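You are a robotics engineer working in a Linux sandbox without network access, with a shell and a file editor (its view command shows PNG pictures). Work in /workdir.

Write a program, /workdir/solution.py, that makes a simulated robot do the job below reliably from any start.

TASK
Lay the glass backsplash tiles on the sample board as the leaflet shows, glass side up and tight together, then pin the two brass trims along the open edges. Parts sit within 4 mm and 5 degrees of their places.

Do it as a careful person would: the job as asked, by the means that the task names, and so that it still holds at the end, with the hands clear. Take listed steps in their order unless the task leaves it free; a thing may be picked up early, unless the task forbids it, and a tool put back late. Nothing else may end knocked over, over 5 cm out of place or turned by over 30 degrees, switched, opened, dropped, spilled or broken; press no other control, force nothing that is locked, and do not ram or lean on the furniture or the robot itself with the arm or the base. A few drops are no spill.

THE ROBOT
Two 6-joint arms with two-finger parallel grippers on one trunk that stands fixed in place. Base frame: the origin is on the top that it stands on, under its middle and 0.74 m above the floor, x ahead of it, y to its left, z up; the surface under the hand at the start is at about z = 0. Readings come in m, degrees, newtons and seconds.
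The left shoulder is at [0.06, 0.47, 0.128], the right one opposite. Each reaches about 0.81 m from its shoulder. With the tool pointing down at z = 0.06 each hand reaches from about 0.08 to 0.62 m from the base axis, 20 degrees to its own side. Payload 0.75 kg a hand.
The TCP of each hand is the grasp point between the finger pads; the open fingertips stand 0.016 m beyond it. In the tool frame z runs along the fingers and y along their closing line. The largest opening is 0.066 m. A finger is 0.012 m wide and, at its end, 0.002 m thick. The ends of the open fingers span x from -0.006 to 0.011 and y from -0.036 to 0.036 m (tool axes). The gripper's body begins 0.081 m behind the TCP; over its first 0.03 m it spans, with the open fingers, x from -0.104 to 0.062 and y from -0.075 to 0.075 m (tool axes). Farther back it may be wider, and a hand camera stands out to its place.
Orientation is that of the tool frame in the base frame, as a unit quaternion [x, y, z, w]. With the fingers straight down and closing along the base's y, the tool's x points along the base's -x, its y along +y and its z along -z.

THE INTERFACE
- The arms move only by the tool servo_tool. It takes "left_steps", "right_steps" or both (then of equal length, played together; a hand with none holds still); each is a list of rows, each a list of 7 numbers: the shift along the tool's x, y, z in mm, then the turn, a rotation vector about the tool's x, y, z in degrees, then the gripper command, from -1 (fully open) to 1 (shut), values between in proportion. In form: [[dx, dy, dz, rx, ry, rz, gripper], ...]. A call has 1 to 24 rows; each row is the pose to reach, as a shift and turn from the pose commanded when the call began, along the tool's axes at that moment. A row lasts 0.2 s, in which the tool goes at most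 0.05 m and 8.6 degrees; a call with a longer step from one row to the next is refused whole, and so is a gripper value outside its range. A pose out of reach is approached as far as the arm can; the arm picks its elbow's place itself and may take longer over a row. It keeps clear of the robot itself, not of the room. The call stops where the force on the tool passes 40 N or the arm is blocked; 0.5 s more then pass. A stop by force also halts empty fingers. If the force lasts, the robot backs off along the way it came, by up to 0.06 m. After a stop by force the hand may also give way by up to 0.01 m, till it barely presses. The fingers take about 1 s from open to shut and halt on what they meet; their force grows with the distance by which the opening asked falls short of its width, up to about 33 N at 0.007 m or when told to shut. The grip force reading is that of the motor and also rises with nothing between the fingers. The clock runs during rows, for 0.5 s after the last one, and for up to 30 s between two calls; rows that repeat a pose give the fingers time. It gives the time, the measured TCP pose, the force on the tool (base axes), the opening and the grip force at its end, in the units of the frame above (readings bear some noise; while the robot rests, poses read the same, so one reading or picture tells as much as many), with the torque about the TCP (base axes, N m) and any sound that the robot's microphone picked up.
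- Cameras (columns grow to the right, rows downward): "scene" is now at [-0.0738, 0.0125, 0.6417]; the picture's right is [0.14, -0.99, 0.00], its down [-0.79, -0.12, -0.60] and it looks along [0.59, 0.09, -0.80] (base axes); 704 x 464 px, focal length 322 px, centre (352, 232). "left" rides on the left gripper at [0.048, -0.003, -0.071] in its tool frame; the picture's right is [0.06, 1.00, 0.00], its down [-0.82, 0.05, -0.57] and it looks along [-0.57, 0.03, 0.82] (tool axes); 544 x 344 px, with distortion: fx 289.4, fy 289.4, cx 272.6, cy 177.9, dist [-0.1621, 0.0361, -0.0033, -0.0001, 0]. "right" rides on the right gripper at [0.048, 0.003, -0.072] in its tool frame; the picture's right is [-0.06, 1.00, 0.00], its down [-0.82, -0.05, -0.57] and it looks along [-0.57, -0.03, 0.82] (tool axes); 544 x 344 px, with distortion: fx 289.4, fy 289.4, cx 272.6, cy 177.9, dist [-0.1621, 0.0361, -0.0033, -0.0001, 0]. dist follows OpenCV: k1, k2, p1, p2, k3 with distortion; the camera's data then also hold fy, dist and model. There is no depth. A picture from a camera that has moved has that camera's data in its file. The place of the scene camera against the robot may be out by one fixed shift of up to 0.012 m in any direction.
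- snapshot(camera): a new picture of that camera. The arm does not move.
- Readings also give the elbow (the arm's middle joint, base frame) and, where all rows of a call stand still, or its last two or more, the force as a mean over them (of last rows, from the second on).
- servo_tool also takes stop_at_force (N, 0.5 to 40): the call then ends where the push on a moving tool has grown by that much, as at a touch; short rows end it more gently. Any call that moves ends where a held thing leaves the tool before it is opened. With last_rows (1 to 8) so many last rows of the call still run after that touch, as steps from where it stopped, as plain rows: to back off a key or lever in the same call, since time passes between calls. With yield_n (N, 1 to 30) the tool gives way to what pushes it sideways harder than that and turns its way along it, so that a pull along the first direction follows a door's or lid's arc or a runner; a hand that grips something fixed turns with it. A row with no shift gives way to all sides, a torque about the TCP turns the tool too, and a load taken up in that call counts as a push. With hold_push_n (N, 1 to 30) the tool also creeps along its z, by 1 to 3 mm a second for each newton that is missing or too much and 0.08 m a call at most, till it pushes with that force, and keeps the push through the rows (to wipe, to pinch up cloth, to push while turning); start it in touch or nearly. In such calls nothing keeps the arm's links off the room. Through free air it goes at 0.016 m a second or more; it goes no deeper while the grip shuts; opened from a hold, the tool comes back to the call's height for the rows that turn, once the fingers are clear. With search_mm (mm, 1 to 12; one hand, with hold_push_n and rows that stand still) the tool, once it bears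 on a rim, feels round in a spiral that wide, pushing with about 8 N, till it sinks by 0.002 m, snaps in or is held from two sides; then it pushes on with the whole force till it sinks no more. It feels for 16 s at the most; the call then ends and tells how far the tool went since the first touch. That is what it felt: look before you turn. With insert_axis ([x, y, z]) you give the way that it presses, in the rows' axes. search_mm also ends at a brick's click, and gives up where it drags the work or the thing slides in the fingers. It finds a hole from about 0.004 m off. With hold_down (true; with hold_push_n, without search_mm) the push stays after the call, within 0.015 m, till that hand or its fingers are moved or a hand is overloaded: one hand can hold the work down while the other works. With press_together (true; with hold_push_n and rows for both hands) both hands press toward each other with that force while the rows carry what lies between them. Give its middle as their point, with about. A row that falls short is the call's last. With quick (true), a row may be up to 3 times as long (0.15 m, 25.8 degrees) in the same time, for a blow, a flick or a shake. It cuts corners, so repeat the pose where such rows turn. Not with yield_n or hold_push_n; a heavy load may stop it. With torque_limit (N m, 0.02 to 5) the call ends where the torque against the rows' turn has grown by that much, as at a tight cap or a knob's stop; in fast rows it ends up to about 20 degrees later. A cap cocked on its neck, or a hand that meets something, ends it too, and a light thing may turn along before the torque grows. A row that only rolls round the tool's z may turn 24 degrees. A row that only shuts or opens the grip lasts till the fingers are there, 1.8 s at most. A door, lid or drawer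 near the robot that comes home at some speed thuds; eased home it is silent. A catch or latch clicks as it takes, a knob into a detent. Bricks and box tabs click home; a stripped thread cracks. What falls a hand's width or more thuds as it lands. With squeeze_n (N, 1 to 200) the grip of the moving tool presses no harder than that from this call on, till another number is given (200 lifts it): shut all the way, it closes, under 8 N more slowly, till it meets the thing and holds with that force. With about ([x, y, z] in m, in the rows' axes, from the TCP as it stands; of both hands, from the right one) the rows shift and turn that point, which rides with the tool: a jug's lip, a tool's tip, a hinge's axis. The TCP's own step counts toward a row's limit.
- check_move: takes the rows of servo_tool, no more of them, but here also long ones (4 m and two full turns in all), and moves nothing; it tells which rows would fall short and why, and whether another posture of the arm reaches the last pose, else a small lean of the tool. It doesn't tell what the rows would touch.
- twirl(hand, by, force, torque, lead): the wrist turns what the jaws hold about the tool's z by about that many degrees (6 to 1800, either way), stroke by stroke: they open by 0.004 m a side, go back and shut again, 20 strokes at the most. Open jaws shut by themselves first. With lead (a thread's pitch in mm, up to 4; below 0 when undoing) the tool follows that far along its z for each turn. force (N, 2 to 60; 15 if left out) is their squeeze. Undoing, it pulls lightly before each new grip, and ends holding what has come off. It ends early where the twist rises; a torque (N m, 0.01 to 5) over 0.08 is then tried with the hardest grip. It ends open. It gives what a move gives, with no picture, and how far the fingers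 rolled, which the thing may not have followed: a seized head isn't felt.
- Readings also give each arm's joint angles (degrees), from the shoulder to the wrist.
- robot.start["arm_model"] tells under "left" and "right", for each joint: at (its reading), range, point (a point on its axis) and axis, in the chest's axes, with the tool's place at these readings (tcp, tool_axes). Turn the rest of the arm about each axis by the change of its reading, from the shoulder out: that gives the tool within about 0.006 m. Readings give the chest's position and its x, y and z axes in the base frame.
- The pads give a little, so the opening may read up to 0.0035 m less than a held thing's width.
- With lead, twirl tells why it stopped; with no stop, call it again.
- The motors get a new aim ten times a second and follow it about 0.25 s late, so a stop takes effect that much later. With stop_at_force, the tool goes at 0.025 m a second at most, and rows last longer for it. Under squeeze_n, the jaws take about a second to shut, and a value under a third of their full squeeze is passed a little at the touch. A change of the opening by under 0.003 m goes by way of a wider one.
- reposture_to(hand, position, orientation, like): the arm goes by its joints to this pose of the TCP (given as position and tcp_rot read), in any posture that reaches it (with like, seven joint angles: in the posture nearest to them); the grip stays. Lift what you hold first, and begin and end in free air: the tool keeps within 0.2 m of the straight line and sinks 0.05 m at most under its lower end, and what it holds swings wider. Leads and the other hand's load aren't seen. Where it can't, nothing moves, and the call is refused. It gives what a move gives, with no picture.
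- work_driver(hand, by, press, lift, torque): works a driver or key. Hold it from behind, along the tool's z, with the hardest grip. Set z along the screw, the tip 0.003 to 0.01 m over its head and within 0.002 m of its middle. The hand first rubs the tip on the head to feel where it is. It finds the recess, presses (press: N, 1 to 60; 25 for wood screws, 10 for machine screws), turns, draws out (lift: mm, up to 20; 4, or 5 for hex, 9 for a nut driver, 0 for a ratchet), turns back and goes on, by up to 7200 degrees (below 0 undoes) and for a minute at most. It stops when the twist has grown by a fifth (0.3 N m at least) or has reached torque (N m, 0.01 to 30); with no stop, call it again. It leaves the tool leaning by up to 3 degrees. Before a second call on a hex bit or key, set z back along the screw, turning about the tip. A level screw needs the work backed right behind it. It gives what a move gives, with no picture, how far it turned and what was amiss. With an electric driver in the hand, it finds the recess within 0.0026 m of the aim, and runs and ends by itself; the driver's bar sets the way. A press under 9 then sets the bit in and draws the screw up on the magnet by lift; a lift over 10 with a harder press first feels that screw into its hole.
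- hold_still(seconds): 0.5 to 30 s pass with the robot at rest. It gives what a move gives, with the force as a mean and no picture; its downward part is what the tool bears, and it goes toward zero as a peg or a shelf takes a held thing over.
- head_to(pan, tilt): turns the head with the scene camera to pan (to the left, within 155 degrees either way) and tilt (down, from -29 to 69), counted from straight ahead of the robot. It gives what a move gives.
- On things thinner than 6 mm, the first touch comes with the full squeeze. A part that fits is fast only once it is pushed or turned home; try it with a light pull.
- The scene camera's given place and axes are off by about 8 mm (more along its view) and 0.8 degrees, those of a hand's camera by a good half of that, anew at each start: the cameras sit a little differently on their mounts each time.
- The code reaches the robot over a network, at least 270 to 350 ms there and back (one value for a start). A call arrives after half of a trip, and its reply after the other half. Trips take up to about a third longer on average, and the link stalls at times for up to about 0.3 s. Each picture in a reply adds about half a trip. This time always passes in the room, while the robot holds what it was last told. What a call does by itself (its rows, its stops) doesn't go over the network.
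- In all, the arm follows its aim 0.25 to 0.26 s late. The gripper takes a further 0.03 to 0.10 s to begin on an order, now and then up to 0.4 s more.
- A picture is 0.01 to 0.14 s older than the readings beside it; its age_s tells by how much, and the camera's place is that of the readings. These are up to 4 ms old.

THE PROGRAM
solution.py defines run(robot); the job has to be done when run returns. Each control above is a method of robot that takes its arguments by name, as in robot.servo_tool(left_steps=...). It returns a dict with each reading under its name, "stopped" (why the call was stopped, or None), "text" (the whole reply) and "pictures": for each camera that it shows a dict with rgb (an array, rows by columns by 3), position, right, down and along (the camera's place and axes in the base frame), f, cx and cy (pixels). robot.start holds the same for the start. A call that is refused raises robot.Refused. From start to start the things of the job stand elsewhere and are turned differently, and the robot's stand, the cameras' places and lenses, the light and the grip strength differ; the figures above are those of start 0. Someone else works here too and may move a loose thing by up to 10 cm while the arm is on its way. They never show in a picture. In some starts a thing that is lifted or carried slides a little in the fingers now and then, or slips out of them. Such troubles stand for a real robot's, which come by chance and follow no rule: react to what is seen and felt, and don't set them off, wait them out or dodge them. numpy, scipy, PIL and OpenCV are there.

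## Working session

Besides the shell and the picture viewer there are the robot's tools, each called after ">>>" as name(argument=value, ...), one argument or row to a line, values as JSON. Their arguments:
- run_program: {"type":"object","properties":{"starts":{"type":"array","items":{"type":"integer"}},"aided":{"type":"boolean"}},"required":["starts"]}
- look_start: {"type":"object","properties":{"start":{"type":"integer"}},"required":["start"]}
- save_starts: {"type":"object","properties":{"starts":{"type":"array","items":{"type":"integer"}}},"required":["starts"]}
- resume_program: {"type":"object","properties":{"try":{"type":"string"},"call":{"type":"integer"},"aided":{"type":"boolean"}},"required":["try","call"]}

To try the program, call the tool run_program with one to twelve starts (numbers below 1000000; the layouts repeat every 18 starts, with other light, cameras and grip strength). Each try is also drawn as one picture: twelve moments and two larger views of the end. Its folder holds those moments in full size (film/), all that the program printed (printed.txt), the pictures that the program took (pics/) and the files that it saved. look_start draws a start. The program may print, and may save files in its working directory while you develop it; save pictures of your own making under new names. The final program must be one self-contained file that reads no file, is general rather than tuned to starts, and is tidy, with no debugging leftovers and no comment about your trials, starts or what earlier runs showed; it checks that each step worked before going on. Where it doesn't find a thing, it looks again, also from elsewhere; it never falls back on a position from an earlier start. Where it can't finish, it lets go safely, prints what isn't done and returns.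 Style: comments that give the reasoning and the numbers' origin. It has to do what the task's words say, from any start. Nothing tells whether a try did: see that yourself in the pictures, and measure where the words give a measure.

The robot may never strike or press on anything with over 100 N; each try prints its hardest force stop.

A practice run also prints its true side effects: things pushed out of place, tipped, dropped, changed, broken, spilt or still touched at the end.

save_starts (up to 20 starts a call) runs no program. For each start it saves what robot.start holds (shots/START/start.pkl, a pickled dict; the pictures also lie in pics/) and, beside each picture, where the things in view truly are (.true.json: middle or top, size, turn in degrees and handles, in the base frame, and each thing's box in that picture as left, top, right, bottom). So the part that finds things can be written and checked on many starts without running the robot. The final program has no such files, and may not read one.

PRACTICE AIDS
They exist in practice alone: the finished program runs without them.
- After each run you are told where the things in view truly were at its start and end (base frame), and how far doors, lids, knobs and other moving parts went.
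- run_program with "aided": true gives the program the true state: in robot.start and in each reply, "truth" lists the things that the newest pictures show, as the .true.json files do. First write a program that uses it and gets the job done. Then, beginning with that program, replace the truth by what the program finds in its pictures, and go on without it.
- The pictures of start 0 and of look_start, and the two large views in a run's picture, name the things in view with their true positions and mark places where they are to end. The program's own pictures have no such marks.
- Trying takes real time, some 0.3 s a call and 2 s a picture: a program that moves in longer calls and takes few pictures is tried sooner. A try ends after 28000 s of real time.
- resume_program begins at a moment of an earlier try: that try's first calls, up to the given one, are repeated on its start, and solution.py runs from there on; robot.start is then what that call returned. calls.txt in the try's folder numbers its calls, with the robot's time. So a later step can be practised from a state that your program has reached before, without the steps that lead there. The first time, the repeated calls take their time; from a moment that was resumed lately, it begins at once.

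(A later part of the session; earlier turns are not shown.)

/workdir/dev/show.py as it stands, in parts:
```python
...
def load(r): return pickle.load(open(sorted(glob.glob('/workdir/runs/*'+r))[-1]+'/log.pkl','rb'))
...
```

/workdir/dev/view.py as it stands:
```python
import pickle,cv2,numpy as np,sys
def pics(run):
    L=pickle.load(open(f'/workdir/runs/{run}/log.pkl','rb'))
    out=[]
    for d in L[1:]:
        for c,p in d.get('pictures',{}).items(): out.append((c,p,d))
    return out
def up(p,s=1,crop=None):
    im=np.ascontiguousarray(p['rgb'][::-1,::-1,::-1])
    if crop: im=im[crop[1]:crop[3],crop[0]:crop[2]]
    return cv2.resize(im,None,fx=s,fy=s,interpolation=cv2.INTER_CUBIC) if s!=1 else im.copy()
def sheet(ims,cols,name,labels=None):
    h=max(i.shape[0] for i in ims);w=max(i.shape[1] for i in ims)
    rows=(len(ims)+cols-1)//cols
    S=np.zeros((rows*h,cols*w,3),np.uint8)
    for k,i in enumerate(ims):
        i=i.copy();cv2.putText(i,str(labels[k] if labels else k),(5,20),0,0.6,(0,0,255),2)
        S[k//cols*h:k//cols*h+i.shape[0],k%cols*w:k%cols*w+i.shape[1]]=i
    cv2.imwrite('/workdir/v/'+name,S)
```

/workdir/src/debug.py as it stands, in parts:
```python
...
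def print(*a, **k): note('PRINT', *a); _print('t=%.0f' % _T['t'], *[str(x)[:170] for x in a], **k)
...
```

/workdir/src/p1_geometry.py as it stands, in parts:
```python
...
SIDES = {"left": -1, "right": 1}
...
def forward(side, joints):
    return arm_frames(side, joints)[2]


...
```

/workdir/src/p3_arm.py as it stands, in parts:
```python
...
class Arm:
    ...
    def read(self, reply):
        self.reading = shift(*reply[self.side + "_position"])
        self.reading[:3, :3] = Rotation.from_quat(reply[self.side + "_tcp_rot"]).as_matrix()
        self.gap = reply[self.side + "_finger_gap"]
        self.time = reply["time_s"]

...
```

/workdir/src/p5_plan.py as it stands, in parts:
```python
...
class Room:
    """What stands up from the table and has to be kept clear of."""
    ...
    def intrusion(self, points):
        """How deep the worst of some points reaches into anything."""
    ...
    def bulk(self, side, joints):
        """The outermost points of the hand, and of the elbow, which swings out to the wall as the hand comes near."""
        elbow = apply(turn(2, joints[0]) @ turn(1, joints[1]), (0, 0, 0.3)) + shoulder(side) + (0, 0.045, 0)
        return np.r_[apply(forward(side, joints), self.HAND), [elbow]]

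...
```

```bash
cd /workdir && export OMP_NUM_THREADS=1 && cat > dev/drops.py <<'E'
# drops.py RUN: how each dropped part truly landed
exec(open('/workdir/dev/t.py').read())
for r in sorted(glob.glob('/workdir/runs/%s*'%sys.argv[1])):
    L=pickle.load(open(r+'/log.pkl','rb'));out=[]
    for d in L.get('drops',[]):
        best=None
        for i in range(d['pic'],min(d['pic']+5,len(L['pics']))):
            for t in L['pics'][i]['truth'] or []:
                if t['name']==d['kind'] and abs(t['centre'][2]-.026)+t.get('tilt',0)>1e-4:
                    e=math.dist(t['centre'][:2],d['hand'][:2,3])
                    if best is None or e<best[0]-.002: best=(e,t,i)
        if best: e,t,i=best;out.append('p%d %s z%.0f t%.0f d%.0f'%(d['pic'],''.join(w[0] for w in d['kind'].split()),t['centre'][2]*1e3,t.get('tilt',0),e*1e3))
        else: out.append('p%d %s ?'%(d['pic'],d['kind']))
    print(r[-7:],' | '.join(out))
E
python3 dev/drops.py 025; python3 - <<'E'
import pickle
L=pickle.load(open('/workdir/runs/025_start2/log.pkl','rb'))
print([t for t in L['pics'][L['drops'][1]['pic']+2]['truth'] if 'half' in t['name']])
E
```

```text
_start0 p27 gt z4 t0 d58 | p37 gt z24 t0 d82
_start1 p27 gt z32 t7 d56 | p42 gt z24 t0 d269
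start10 p27 gt z14 t26 d55 | p41 gt z24 t0 d22 | p64 bms z24 t0 d24 | p77 bms z24 t0 d13 | p89 wht z4 t0 d47 | p111 wt z29 t5 d36 | p131 wt z24 t0 d22 | p157 tt z14 t12 d111 | p168 tht z4 t0 d112 | p204 sbt z36 t3 d39
start12 p32 gt z15 t26 d65
start15 p27 gt z24 t0 d42 | p39 gt z28 t20 d69 | p50 ght z13 t21 d91 | p64 bms z37 t3 d85 | p81 bms z24 t0 d169 | p95 wht z24 t0 d105 | p114 wt z19 t18 d52 | p126 gt z14 t25 d44 | p152 sbt z6 t90 d25 | p180 lbt z14 t97 d111
_start2 p27 gt z12 t9 d91 | p44 ght z4 t180 d143
_start4 p33 gt z24 t0 d26 | p48 ght z32 t0 d70 | p65 bms z24 t0 d47 | p74 bms z24 t0 d19 | p84 wht z4 t0 d51 | p95 wt z30 t6 d35 | p111 wt z24 t0 d191 | p136 tt z22 t5 d80 | p145 tht z23 t15 d84 | p158 sbt z12 t180 d115 | p209 lbt z28 t90 d58
_start5 p33 gt z35 t7 d71 | p46 ght z32 t0 d108 | p64 bms z26 t90 d91
_start6 p27 gt z14 t26 d92 | p42 ght z12 t18 d61 | p57 bms z18 t18 d90 | p71 bms z18 t0 d96 | p87 wht z4 t0 d140 | p97 wt z32 t0 d50 | p109 wt z64 t1 d199 | p123 gt z15 t15 d72 | p133 tt z18 t0 d57 | p154 sbt z6 t90 d64
_start7 p27 gt z15 t27 d93 | p41 gt z31 t14 d104 | p55 ght z4 t0 d111 | p69 bms z24 t0 d85 | p88 bms z24 t0 d35 | p111 wt z32 t0 d76 | p121 wt z66 t1 d242 | p134 gt z22 t5 d37 | p144 tt z37 t6 d24 | p154 tht z4 t180 d139
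[{'name': 'green half tile', 'centre': [0.391, 0.226, 0.004], 'size': [0.05, 0.05, 0.008], 'yaw': 78.0, 'tilt': 180, 'foot_top_z': [0.0, 0.008]}, {'name': 'white half tile', 'centre': [0.383, 0.305, 0.026], 'size': [0.05, 0.05, 0.008], 'yaw': -79.0, 'tilt': 0, 'foot_top_z': [0.022, 0.03]}, {'name': 'teal half tile', 'centre': [0.54, 0.336, 0.026], 'size': [0.05, 0.05, 0.008], 'yaw': -79.0, 'tilt': 0, 'foot_top_z': [0.022, 0.03]}]
```

```bash
cd /workdir && export OMP_NUM_THREADS=1 && for s in 0 1 12; do echo == $s; grep -v -E "inspect|SAVE|calibrate" runs/025_start$s/notes.txt | cut -c1-150 | sed -n 2,24p; done; python3 dev/show.py 025_start0 39,40,41,025_start1/44,45,46,025_start12/34,35,36,025_start5/66,67,68 3 1 nodots
```

```text
== 0
55 t=147 p24 survey wall 0.730 white tile? [591 108  20] | green half ? [605 552  17] | teal half t [597 457  30] | short brass? [665 348  19] | green
63 t=166 p26 pick True left green tile [517. 574.  27.] lean 0 gap 48.8
65 t=174 p26 DROP green tile row 13 of 23 [431. 275.  65.]
68 t=178 p27 locate_board [362.1 109.9  20.    0.1  -0.3 -79.1]
70 t=182 p28 look_for white tile? [591 108  20] | green half ? [605 552  17] | short brass? [665 348  19] | white tile [436 569  31] | teal tile [356 
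78 t=200 p30 pick True left green tile [448. 329.   4.] lean 0 gap 48.9
82 t=209 p31 lower [1.8 1.4 1.4 0.2 0.  0. ]
91 t=232 p32 push green tile [0. 1. 0.] [  0. -14.   0.]
95 t=239 p34 examine green [605. 552.  17.] ->
102 t=256 p36 pick True left green tile [597. 576.  27.] lean 8 gap 48.8
103 t=261 p36 DROP green tile row 17 of 24 [437. 127.  63.]
106 t=265 p37 locate_board [361.7 109.2  19.9   0.3  -0.1 -79. ]
110 t=275 p39 look_for white tile? [591 108  20] | short brass? [665 348  19] | teal tile [356 571  25] | blue mosaic [ 418 -153   23] | long brass ? 
115 t=294 p41 PRINT Trouble: the left fingers came down on something
122 t=319 p43 PRINT Trouble: the left fingers came down on something
129 t=346 p45 PRINT Trouble: the left fingers came down on something
135 t=366 p47 PRINT Trouble: the left fingers came down on something
141 t=386 p49 PRINT Trouble: the left fingers came down on something
141 t=386 p49 PRINT FAILED after 2 drops, 1 laid: the left fingers came down on something
149 t=403 p51 pick True left green half tile [519. 455.  27.] lean 0 gap 48.5
154 t=418 p52 lower [ 0.4  0.5  1.4  0.2 -0.3  0. ]
155 t=421 p52 set_down [-20.   0.   4.   0.   0.  30.]
163 t=439 p54 pick True right blue mosaic strip [ 417. -155.   26.] lean 0 gap 23.7
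== 1
55 t=145 p24 survey wall 0.730 white tile? [396 225  21] | green tile [452 569  32] | green tile [376 556  23] | teal half t [481 457  27] | green hal
64 t=166 p26 pick True left green tile [454. 572.  27.] lean 0 gap 48.8
65 t=169 p26 DROP green tile row 6 of 27 [428. 428.  70.]
68 t=174 p27 locate_board [314.3 116.7  19.6   0.2  -0.4 -93.9]
77 t=210 p31 look_for white tile? [396 225  21] | teal tile [220 517  26] | green tile [ 202 -130   22] | white tile [ 390 -138   23] | long brass  [ 
84 t=226 p33 pick True left green tile [377. 553.  27.] lean 0 gap 48.5
89 t=239 p34 lower [-1.1  0.9  1.   0.3  0.3 -0. ]
98 t=262 p35 push green tile [0. 1. 0.] [  0. -14.   0.]
108 t=283 p38 push green tile [-1.  0.  0.] [ 1.2 -0.  -0. ]
117 t=300 p41 pick True left green tile [ 205. -132.   27.] lean 23 gap 48.9
119 t=304 p41 DROP green tile row 1 of 13 [273. -43.  71.]
122 t=308 p42 locate_board [313.7 115.8  20.1   0.4   0.2 -93.6]
126 t=320 p44 look_for white tile? [396 225  21] | teal tile [220 517  26] | white tile [297 534  30] | green tile? [435 482  39] | white half ? [330 
135 t=340 p47 pick True left green tile [ 212. -119.   27.] lean 23 gap 49.0
138 t=348 p48 lower [-0.1 -0.8  0.3 -0.5 -0.5  0. ]
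147 t=370 p49 push green tile [0. 1. 0.] [  0. -14.   0.]
156 t=400 p53 examine green [435. 482.  39.] ->
171 t=455 p60 examine green [436. 483.  32.] ->
184 t=496 p66 PRINT Trouble: no green half tile was found
206 t=564 p76 PRINT Trouble: no green half tile was found
206 t=564 p76 PRINT FAILED after 2 drops, 2 laid: test: not found
213 t=580 p78 pick True right blue mosaic strip [ 269. -139.   26.] lean 0 gap 23.4
217 t=590 p79 lower [ 0.8  0.8  1.   0.1 -0.2 -0.1]
== 12
55 t=145 p24 survey wall 0.680 white tile? [552 237  47] | teal half t [465 335  25] | green tile [377 448  25] | green tile [455 453  31] | green hal
63 t=164 p26 pick True left green tile [457. 454.  28.] lean 0 gap 49.0
68 t=176 p27 lower [ 1.1 -0.5  1.  -0.2 -0.9 -0.4]
78 t=200 p28 push green tile [0. 1. 0.] [  0. -14.   0.]
88 t=223 p31 pick True left green tile [378. 447.  27.] lean 0 gap 48.8
89 t=228 p31 DROP green tile row 17 of 24 [329. 184.  64.]
92 t=231 p32 locate_board [298.3 106.5  20.3   0.5   0.2  -4.3]
96 t=242 p34 look_for white tile? [552 237  47] | white half  [305 320  32] | white tile [296 441  28] | green tile [ 249 -203   27] | white tile [ 43
101 t=256 p36 PRINT Trouble: the left fingers came down on something
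104 t=261 p37 pick False left green tile [346. 246.  16.] lean -16 gap 65.7
109 t=269 p39 PRINT Trouble: the left fingers came down on something
112 t=273 p40 pick False left green tile [345. 245.  17.] lean 0 gap 65.9
117 t=289 p42 PRINT Trouble: the left fingers came down on something
123 t=308 p44 PRINT Trouble: the left fingers came down on something
129 t=329 p46 PRINT Trouble: the left fingers came down on something
129 t=329 p46 PRINT FAILED after 1 drops, 1 laid: the left fingers came down on something
137 t=344 p48 pick True left green half tile [386. 328.  27.] lean 0 gap 48.3
142 t=357 p49 lower [ 0.1  0.1  1.6  0.3 -0.2  0.1]
143 t=360 p49 set_down [-40. -45.   4.   0.   0. -60.]
151 t=380 p51 pick True right blue mosaic strip [ 369. -212.   26.] lean 0 gap 23.9
155 t=391 p52 lower [ 1.5  0.7  0.7  0.3 -0.5  0.2]
156 t=394 p52 set_down [ -60. -105.    4.    0.    0.    0.]
164 t=412 p54 pick True left white half tile [301. 319.  28.] lean 0 gap 48.5
```

View /workdir/v/a.png

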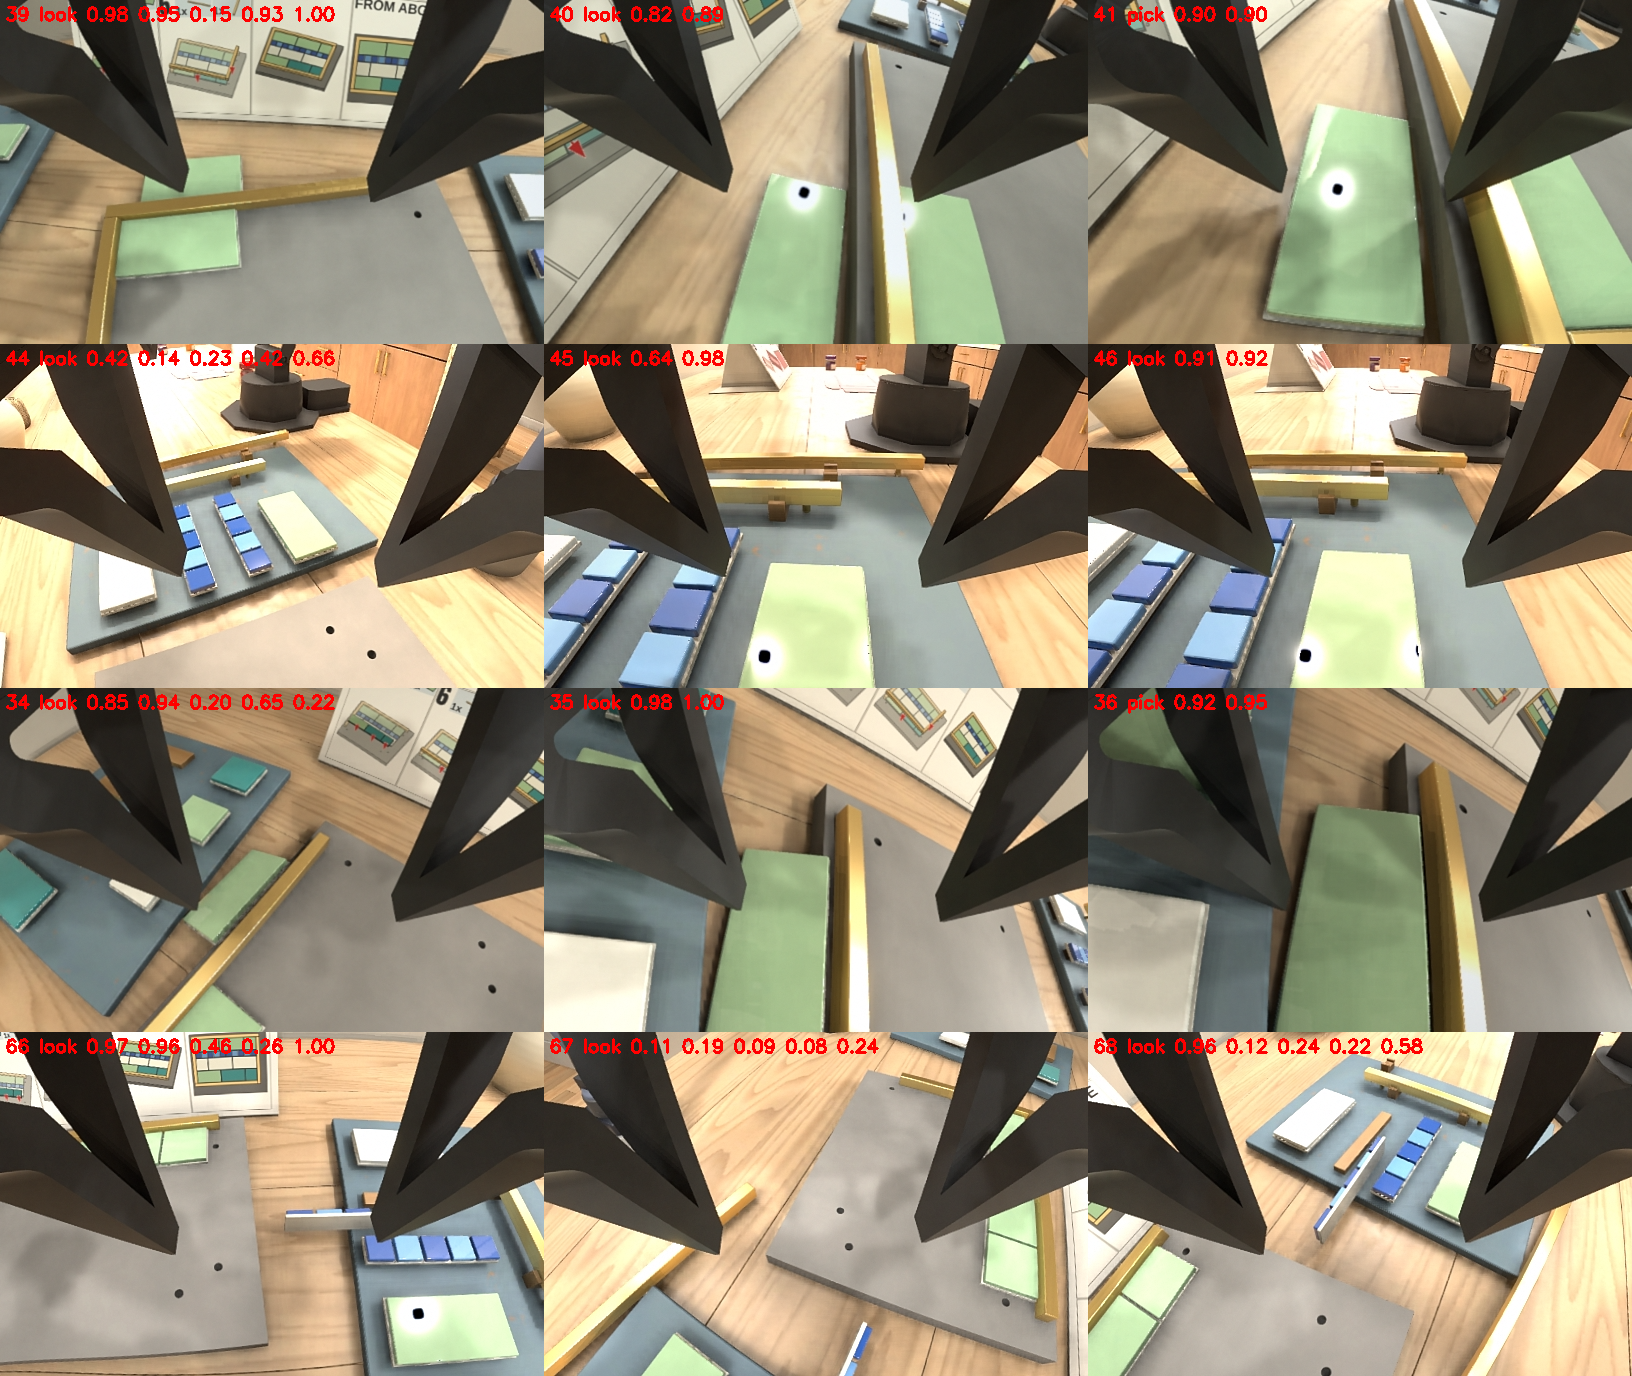

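```bash
cd /workdir && export OMP_NUM_THREADS=1 && grep -v -E "inspect|SAVE|calibrate|push" runs/025_start10/notes.txt | cut -c1-170 | tail -22; echo; grep -v -E "inspect|SAVE|calibrate|push" runs/025_start4/notes.txt | cut -c1-170 | sed -n '/p14[5-9]/,$p' | sed -n 4,48p; python3 dev/show.py 025_start1 28,29,30,025_start2/45,46,47,025_start10/203,205,207,208,209,210 3 1 nodots
```

```text
670 t=1626 p188 [stopped: stopped in row 3 (right hand): the force on the tool passed its limit at 43 N (the readings are from after the stop); the commanded pose is now 
670 t=1626 p188 PRINT Trouble: the right arm stopped in row 3 (right hand): the force on the tool passed its limit at 43 N (the readings are from after the stop); the com
670 t=1626 p188 handover 5.7 right [-30.  30.] [321.9  31.8 221.9] [ 43.1  24.   84.6  82.7  61.  -32.6] [-54.7  11.9  78.3 -17.3  64.4  85.7]
678 t=1663 p190 pick True right short brass trim [ 291. -392.    9.] lean -90 gap 12.7
696 t=1707 p194 lower [-1.7  6.1  2.2  0.3 -0.4  0.6]
697 t=1711 p194 set_down [  60. -105.   16.    0.    0.    0.]
699 t=1716 p195 pin signs [ 0.3  0.8 29.3]
699 t=1716 p195 examine short [322. -24.  37.] -> short [323.7 -24.2  37.5   0.    0.  -87.1] up -0
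699 t=1716 p195 handover 2.1 left [ 16. -16.] [386.5  68.9 231.1] [-42.6   7.5  85.1 -21.3  54.9 127. ] [48.  23.2 73.8 51.2 45.8 -3.1]
701 t=1721 p196 PRINT Trouble: the short brass trim is no longer at [ 0.3 -0.   0. ]
703 t=1724 p197 locate_board [417.1  40.4  20.1   0.2   0.3 -87.5]
710 t=1743 p200 look_for white tile? [587  78  25] | white tile? [ 583 -135   23] | long brass  [ 198 -135   15] | short brass [322 -22  36]
712 t=1747 p201 pin signs [1.7 0.2 0.8]
712 t=1747 p201 examine short [322. -22.  36.] -> short [322.2 -21.5  36.1   0.    0.   93.2] up 1
720 t=1766 p203 pick True right short brass trim [324. -26.  42.] lean 8 gap 11.1
721 t=1769 p203 DROP short brass trim row 5 of 17 [377. -59.  74.]
724 t=1772 p204 locate_board [417.7  39.3  20.1  -0.1  -0.2 -87.4]
733 t=1795 p208 look_for white tile? [587  78  25] | white tile? [ 583 -135   23] | long brass  [ 198 -135   15] | short brass? [356 -44  32]
745 t=1830 p212 pin signs [0.  0.  0.7]
745 t=1830 p212 examine short [356. -44.  32.] -> short [355.4 -41.   41.1   0.    0.   63.5] up 1
749 t=1838 p214 PRINT Trouble: the short brass trim is no longer at [ 0.3 -0.1  0.1]
749 t=1838 p214 PRINT FAILED after 10 drops, 11 laid: the short brass trim is no longer at [ 0.3 -0.1  0.1]

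791 t=1350 p150 lower [ 0.8  0.7  3.   0.5 -0.2 -0.4]
832 t=1413 p155 pin signs [10.2  0.4  7.5]
832 t=1413 p155 examine short [ 234. -438.   13.] -> short [ 231.7 -436.8   16.9    0.     0.   160.9] up 1
843 t=1428 p157 pick True right short brass trim [ 225. -434.   18.] lean -8 gap 11.5
844 t=1431 p157 DROP short brass trim row 2 of 16 [ 240. -293.   65.]
853 t=1453 p161 look_for white half  [518 -75  47] | white tile? [482 -61  13] | short brass [563 299  29] | long brass  [ 233 -355   31]
860 t=1476 p163 examine short [563. 299.  29.] ->
863 t=1487 p164 pin signs [0.5 0.6 0. ]
863 t=1487 p164 examine long  [ 233. -355.   31.] -> long  [ 237.8 -354.2   31.2    0.     0.     0.4] up 1
873 t=1517 p168 examine short [587. 278.  26.] -> long  [ 237.8 -354.2   31.2    0.     0.     0.4] up 1
893 t=1565 p177 pin signs [0.4 0.8 2.6]
893 t=1565 p177 examine long  [ 195. -340.   -2.] -> long  [ 233.6 -353.7   31.     0.     0.   179.4] up 1
893 t=1565 p177 PRINT Trouble: no short brass trim was found
901 t=1589 p180 [stopped: stopped in row 13 (left hand): the force on the tool passed its limit at 60 N (the readings are from after the stop); the commanded pose is now 
901 t=1589 p180 PRINT Trouble: the left arm stopped in row 13 (left hand): the force on the tool passed its limit at 60 N (the readings are from after the stop); the comm
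924 t=1642 p191 pin signs [ 17.7 105.3   6. ]
924 t=1642 p191 examine short [ 238. -411.    1.] -> long  [ 233.6 -353.7   31.     0.     0.   179.4] up 1 short [ 236.8 -410.6    7.2    0.     0.   169. ] up -1
924 t=1642 p191 handover 2.7 right [ -0. -16.] [302.6  76.3 281.4] [ 49.   38.8  79.7 120.4  83.6  66. ] [-53.4 -10.4 100.6 -15.7  40.    7.6]
931 t=1656 p193 pick True right short brass trim [ 227. -408.   11.] lean -180 gap 11.2
945 t=1694 p197 lower [ 0.8  0.8 -1.2  0.2  0.1  0. ]
946 t=1696 p197 set_down [ -20. -105.   16.    0.    0.    0.]
948 t=1701 p198 pin signs [3.2 0.3 1.5]
948 t=1701 p198 examine short [194.  95.  33.] -> long  [ 233.6 -353.7   31.     0.     0.   179.4] up 1 short [192.   96.2  36.   -0.   -0.  -97.4] up 1
958 t=1723 p201 pick True right short brass trim [193.  90.  42.] lean 16 gap 11.5
962 t=1734 p202 lower [-0.7  1.9  4.6  0.6 -0.4  0.1]
976 t=1765 p204 pin signs [5.6 2.9 1.1]
976 t=1765 p204 seat_error short 0.8 TRUE [-0.4 -0.6] z0 y-1 t0 B[302, 61]
981 t=1780 p205 press
983 t=1784 p206 pin signs [3.9 3.6 2.1]
983 t=1784 p206 seat_error short 1.0 TRUE [-0.4 -0.6] z0 y-1 t0 B[302, 61]
994 t=1800 p208 pick True right long brass trim [ 232. -353.   35.] lean -16 gap 11.6
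995 t=1804 p208 DROP long brass trim row 14 of 31 [ 224. -119.  131.]
998 t=1809 p209 locate_board [294.4  58.7  20.3  -0.1   0.2 -97.8]
1000 t=1813 p210 look_for white half  [518 -75  47] | white tile? [482 -61  13] | short brass? [ 297 -339   -6] | long brass  [ 236 -173   25]
1005 t=1826 p212 pin signs [16.6  0.2  1.4]
1005 t=1826 p212 examine long  [ 236. -173.   25.] -> long  [ 232.7 -169.1   34.8    0.     0.   133.7] up 1
1012 t=1838 p214 PRINT Trouble: the fingers shut to 0 mm on the long brass trim
1016 t=1845 p215 locate_board [295.4  58.2  19.3  -0.1  -0.  -97.8]
1026 t=1871 p219 look_for white half  [518 -75  47] | white tile? [482 -61  13] | short brass? [ 297 -339   -6] | long brass ? [ 235 -170   22]
1036 t=1897 p223 pin signs [74.7  0.4  6.3]
1036 t=1897 p223 examine long  [ 235. -170.   22.] -> long  [ 239.  -174.1   23.2    0.     0.   133.1] up 0
1036 t=1897 p223 handover 2.5 right [ 16. -16.] [338.9 -38.9 250.9] [ 73.9  14.6  75.6 -46.8  76.  -58.2] [-41.5  23.4  79.8 -75.8  66.5  65.8]
1043 t=1910 p225 pick True right long brass trim [ 239. -177.   28.] lean 90 gap 13.5
1057 t=1945 p229 lower [-3.1 -1.6  0.5 -0.4  0.1 -0.4]
1058 t=1948 p229 set_down [   0. -105.   16.    0.    0.  180.]
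```

View /workdir/v/a.png

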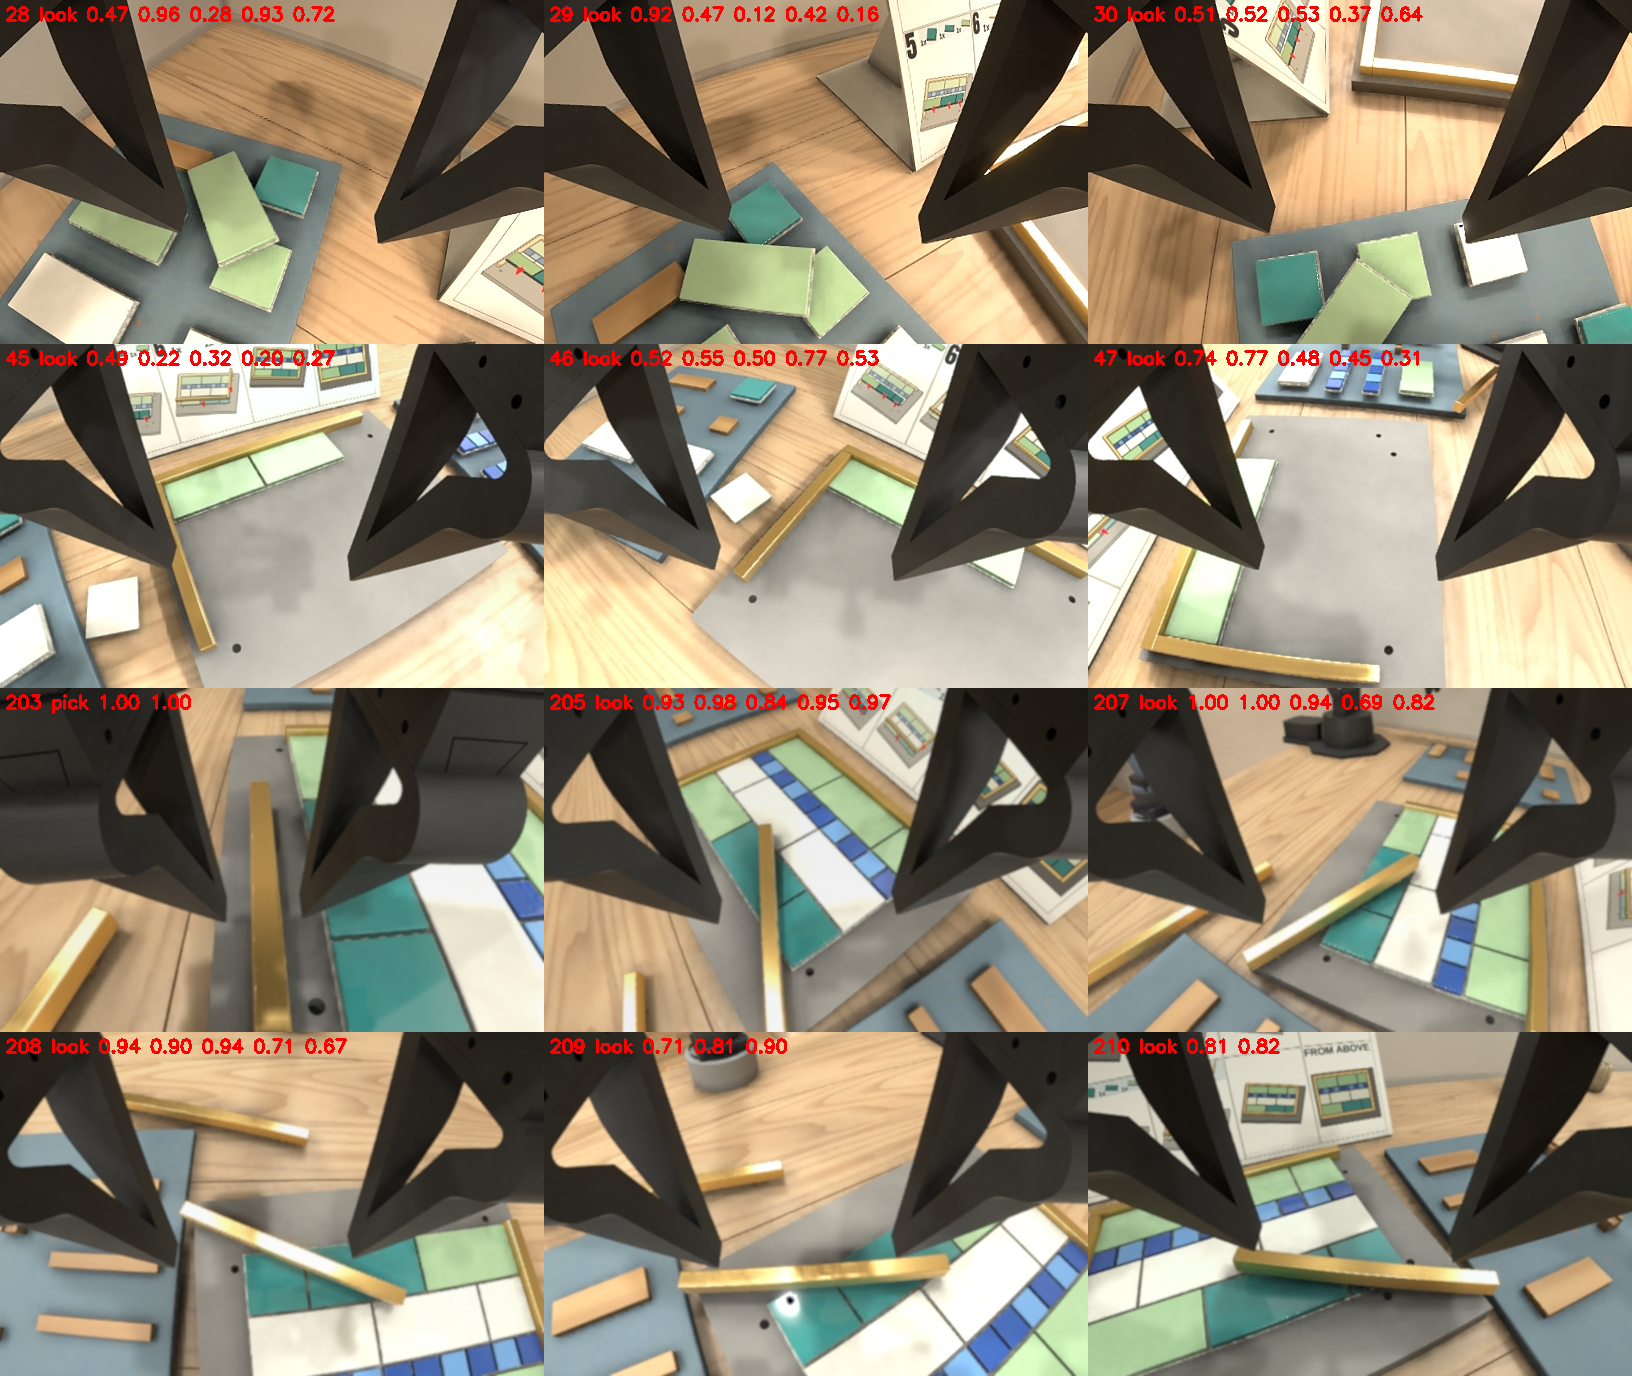

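```bash
cd /workdir && grep -v -E "inspect|SAVE|calibrate|push" runs/025_start10/notes.txt | cut -c1-190 | tail -32 | head -11; python3 - <<'E'
import pickle,numpy as np
np.set_printoptions(precision=2,suppress=True,linewidth=200)
L=pickle.load(open('/workdir/runs/025_start4/log.pkl','rb'))
for c in L['calls']:
    if 897<=c['n']<=902:
        r=c['reply'];print(c['n'],c['name'],c['where'][-50:],r.get('left_position'),r.get('right_position'),r.get('left_joint angles'),r.get('left_elbow'),r.get('left_contact_force'),(r.get('stopped') or '')[:60])
L=pickle.load(open('/workdir/runs/025_start10/log.pkl','rb'))
for c in L['calls']:
    if 666<=c['n']<=671:
        r=c['reply'];print(c['n'],c['name'],c['where'][-50:],r.get('right_position'),r.get('right_tcp_rot'),r.get('right_contact_force'),(r.get('stopped') or '')[:60])
for i in (176,178,180,182,184,186,188): print(i,L['pics'][i]['where'][-30:],[(t['centre'],t['yaw'],t['tilt']) for t in L['pics'][i]['truth'] if t['name'].startswith('short')])
E
```

```text
636 t=1557 p177 pin signs [3.2 1.2 0.5]
636 t=1557 p177 examine short [ 296. -398.   15.] -> short [ 297.5 -400.3   15.8    0.     0.   173.7] up 1
647 t=1573 p179 [stopped: stopped in row 8 (right hand): the held thing left the tool; the commanded pose is now the measured one]
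647 t=1573 p179 PRINT Trouble: the right arm stopped in row 8 (right hand): the held thing left the tool; the commanded pose is now the measured one
657 t=1600 p183 look_for white tile? [587  78  25] | long brass  [ 198 -135   15] | white tile? [ 583 -135   23] | short brass? [ 271 -392   33]
659 t=1604 p184 pin signs [50.   0.8  1.2]
659 t=1604 p184 examine short [ 271. -392.   33.] -> short [ 294.3 -393.8    3.4    0.     0.   177.5] up -0
659 t=1604 p184 handover 2.4 right [ 16. -16.] [338.9 -38.9 250.9] [ 73.1  13.7  76.  -46.6  75.8 120.9] [-41.5  23.4  79.8 -75.8  66.5  65.8]
664 t=1616 p186 PRINT Trouble: the right fingers came down on something
664 t=1616 p186 handover 2.8 right [-16.  16.] [234.7  -5.7 255.7] [69.1  7.  76.9  1.4 71.2 14.4] [-81.9  -3.7 121.3 115.3  35.2 -30.1]
670 t=1626 p188 [stopped: stopped in row 3 (right hand): the force on the tool passed its limit at 43 N (the readings are from after the stop); the commanded pose is now the measured one]
897 servo_tool in>insert>fetch>find>find>search>look>go>move>play [0.4529, 0.2913, 0.1864] [0.296, -0.4642, 0.1675] [23.5, 24.8, 0.0, 64.3, 2.2, 104.9, 2.7] [0.2256, 0.3984, 0.3736] [7.2, -4.4, 2.8] 
898 snapshot pin>insert>fetch>find>find>search>look>picture None None None None None 
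899 servo_tool h>find>find>search>found>examine>look>go>move>play [0.6007, 0.3439, 0.1518] [0.2961, -0.4642, 0.1678] [7.0, 41.8, 0.0, 42.5, 17.3, 92.8, -79.9] [0.3019, 0.4409, 0.311] [-7.2, 0.4, -2.5] 
900 snapshot >fetch>find>find>search>found>examine>look>picture None None None None None 
901 servo_tool h>find>find>search>found>examine>look>go>move>play [0.5963, 0.3392, 0.1567] [0.2961, -0.4642, 0.1679] [7.7, 42.8, 0.0, 39.5, 17.0, 96.2, -25.9] [0.305, 0.4364, 0.3077] [-1.9, 3.3, 8.2] stopped in row 13 (left hand): the force on the tool passed 
902 servo_tool in>insert>fetch>find>find>search>look>go>move>play [0.3074, 0.2981, 0.1846] [0.2961, -0.4641, 0.1679] [34.1, -2.5, 0.0, 102.2, 1.0, 92.1, 1.1] [0.098, 0.4451, 0.432] [-0.7, 0.6, -2.5] 
666 servo_tool etch>find>turn_over>pick>size_up>look>go>move>play [0.283, -0.3805, 0.0888] [-0.052, 0.982, -0.031, 0.181] [2.0, -1.7, -0.1] 
667 snapshot ert>fetch>find>turn_over>pick>size_up>look>picture None None None 
668 servo_tool pin>insert>fetch>find>turn_over>pick>move>play [0.2818, -0.3783, 0.0414] [-0.059, 0.983, -0.029, 0.17] [-5.3, -6.0, 11.2] 
669 snapshot pin>insert>fetch>find>turn_over>pick>picture None None None 
670 servo_tool insert>fetch>find>turn_over>pick>descend>move>play [0.2833, -0.3814, 0.0371] [-0.056, 0.983, -0.027, 0.171] [3.3, -4.5, 0.2] stopped in row 3 (right hand): the force on the tool passed 
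671 servo_tool etch>find>turn_over>pick>size_up>look>go>move>play [0.2836, -0.3816, 0.0884] [-0.056, 0.982, -0.03, 0.178] [0.8, -0.7, 0.3] 
176 tile>tighten>inspect>look [([0.302, -0.393, 0.012], -5.0, 0)]
178 insert>fetch>pick>size_up>look [([0.302, -0.393, 0.012], -5.0, 0)]
180 look_for>look [([0.301, -0.39, 0.006], -1.0, 90)]
182 look_for>look [([0.301, -0.39, 0.006], -1.0, 90)]
184 find>search>found>examine>look [([0.301, -0.39, 0.006], -1.0, 90)]
186 sert>fetch>find>turn_over>pick [([0.301, -0.39, 0.006], -1.0, 90)]
188 sert>fetch>find>turn_over>pick [([0.301, -0.39, 0.006], -1.0, 90)]
```

```bash
cd /workdir && export OMP_NUM_THREADS=1 && cat > dev/intr.py <<'E'
# intr.py RUN: deepest intrusions into the keep-clear zones, by kind
exec(open('/workdir/dev/t.py').read())
for r in sorted(glob.glob('/workdir/runs/%s*'%sys.argv[1])):
    L=pickle.load(open(r+'/log.pkl','rb'));s=L['saves'][-1];R=Room();R.leaflet=s['leaflet'];R.left_wall=s['wall'];off={a:x['offsets'] for a,x in zip(SIDES,s['arms'])};w=[]
    for p in L['plays']:
        d=[(R.intrusion(R.bulk(p['side'],q+off[p['side']])),forward(p['side'],q+off[p['side']])[:3,3]) for q in p['rows'][::2]+p['rows'][-1:] if q is not None]
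        if d: m=max(d,key=lambda x:x[0]);w.append((round(m[0]*1e3),round(d[-1][0]*1e3),p['n'],p['side'][0],p['where'].split('>')[-4:-1][0],np.round(m[1]*1e3).astype(int).tolist()))
    print(r[-7:],*sorted(w,reverse=True)[:3])
E
python3 dev/intr.py 024; python3 dev/intr.py 025_start4; python3 dev/show.py 025_start10 195,196,212,213,214 3 1
```

```text
start14 (51, 51, 633, 'l', 'size_up', [552, 335, 68]) (51, 50, 635, 'l', 'lay_tile', [548, 333, 28]) (50, 50, 639, 'l', 'lay_tile', [550, 334, 68])
start37 (0, 0, 601, 'r', 'finish', [291, -470, 148]) (0, 0, 600, 'l', 'finish', [291, 470, 155]) (0, 0, 599, 'r', 'finish', [292, -470, 155])
start38 (0, 0, 520, 'r', 'finish', [291, -470, 148]) (0, 0, 519, 'l', 'finish', [291, 470, 148]) (0, 0, 518, 'r', 'finish', [259, -1, 128])
start39 (20, 17, 406, 'l', 'search', [277, 570, 178]) (20, 17, 317, 'l', 'search', [277, 570, 178]) (20, 17, 222, 'l', 'search', [277, 570, 178])
start42 (0, 0, 556, 'r', 'finish', [291, -470, 148]) (0, 0, 555, 'l', 'finish', [292, 470, 148]) (0, 0, 554, 'r', 'finish', [352, -83, 129])
start46 (0, 0, 519, 'r', 'finish', [291, -470, 155]) (0, 0, 518, 'l', 'finish', [291, 470, 152]) (0, 0, 517, 'r', 'finish', [291, -470, 148])
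start48 (0, 0, 678, 'r', 'finish', [291, -470, 155]) (0, 0, 677, 'l', 'finish', [289, 470, 151]) (0, 0, 676, 'r', 'finish', [275, -49, 128])
start49 (33, 33, 405, 'l', 'size_up', [216, 530, 68]) (31, 30, 407, 'l', 'lay_tile', [215, 526, 50]) (30, 29, 411, 'l', 'lay_tile', [218, 530, 36])
start51 (24, 16, 354, 'l', 'size_up', [504, 275, 84]) (13, 12, 358, 'l', 'fetch', [572, 387, 13]) (12, 12, 360, 'l', 'lay_tile', [578, 388, 80])
start52 (2, 0, 513, 'l', 'search', [536, 460, 172]) (1, 0, 383, 'l', 'lay_tile', [200, 549, 54]) (0, 0, 616, 'r', 'finish', [291, -470, 155])
start53 (1, 0, 391, 'r', 'fetch', [457, -253, 16]) (0, 0, 632, 'r', 'finish', [291, -470, 155]) (0, 0, 631, 'l', 'finish', [291, 470, 155])
_start9 (0, 0, 480, 'r', 'finish', [291, -470, 155]) (0, 0, 479, 'l', 'finish', [289, 470, 145]) (0, 0, 478, 'r', 'finish', [291, -470, 148])
_start4 (65, 57, 901, 'l', 'examine', [594, 282, 135]) (59, 49, 872, 'l', 'examine', [588, 282, 135]) (57, 49, 869, 'l', 'examine', [590, 337, 126])
```

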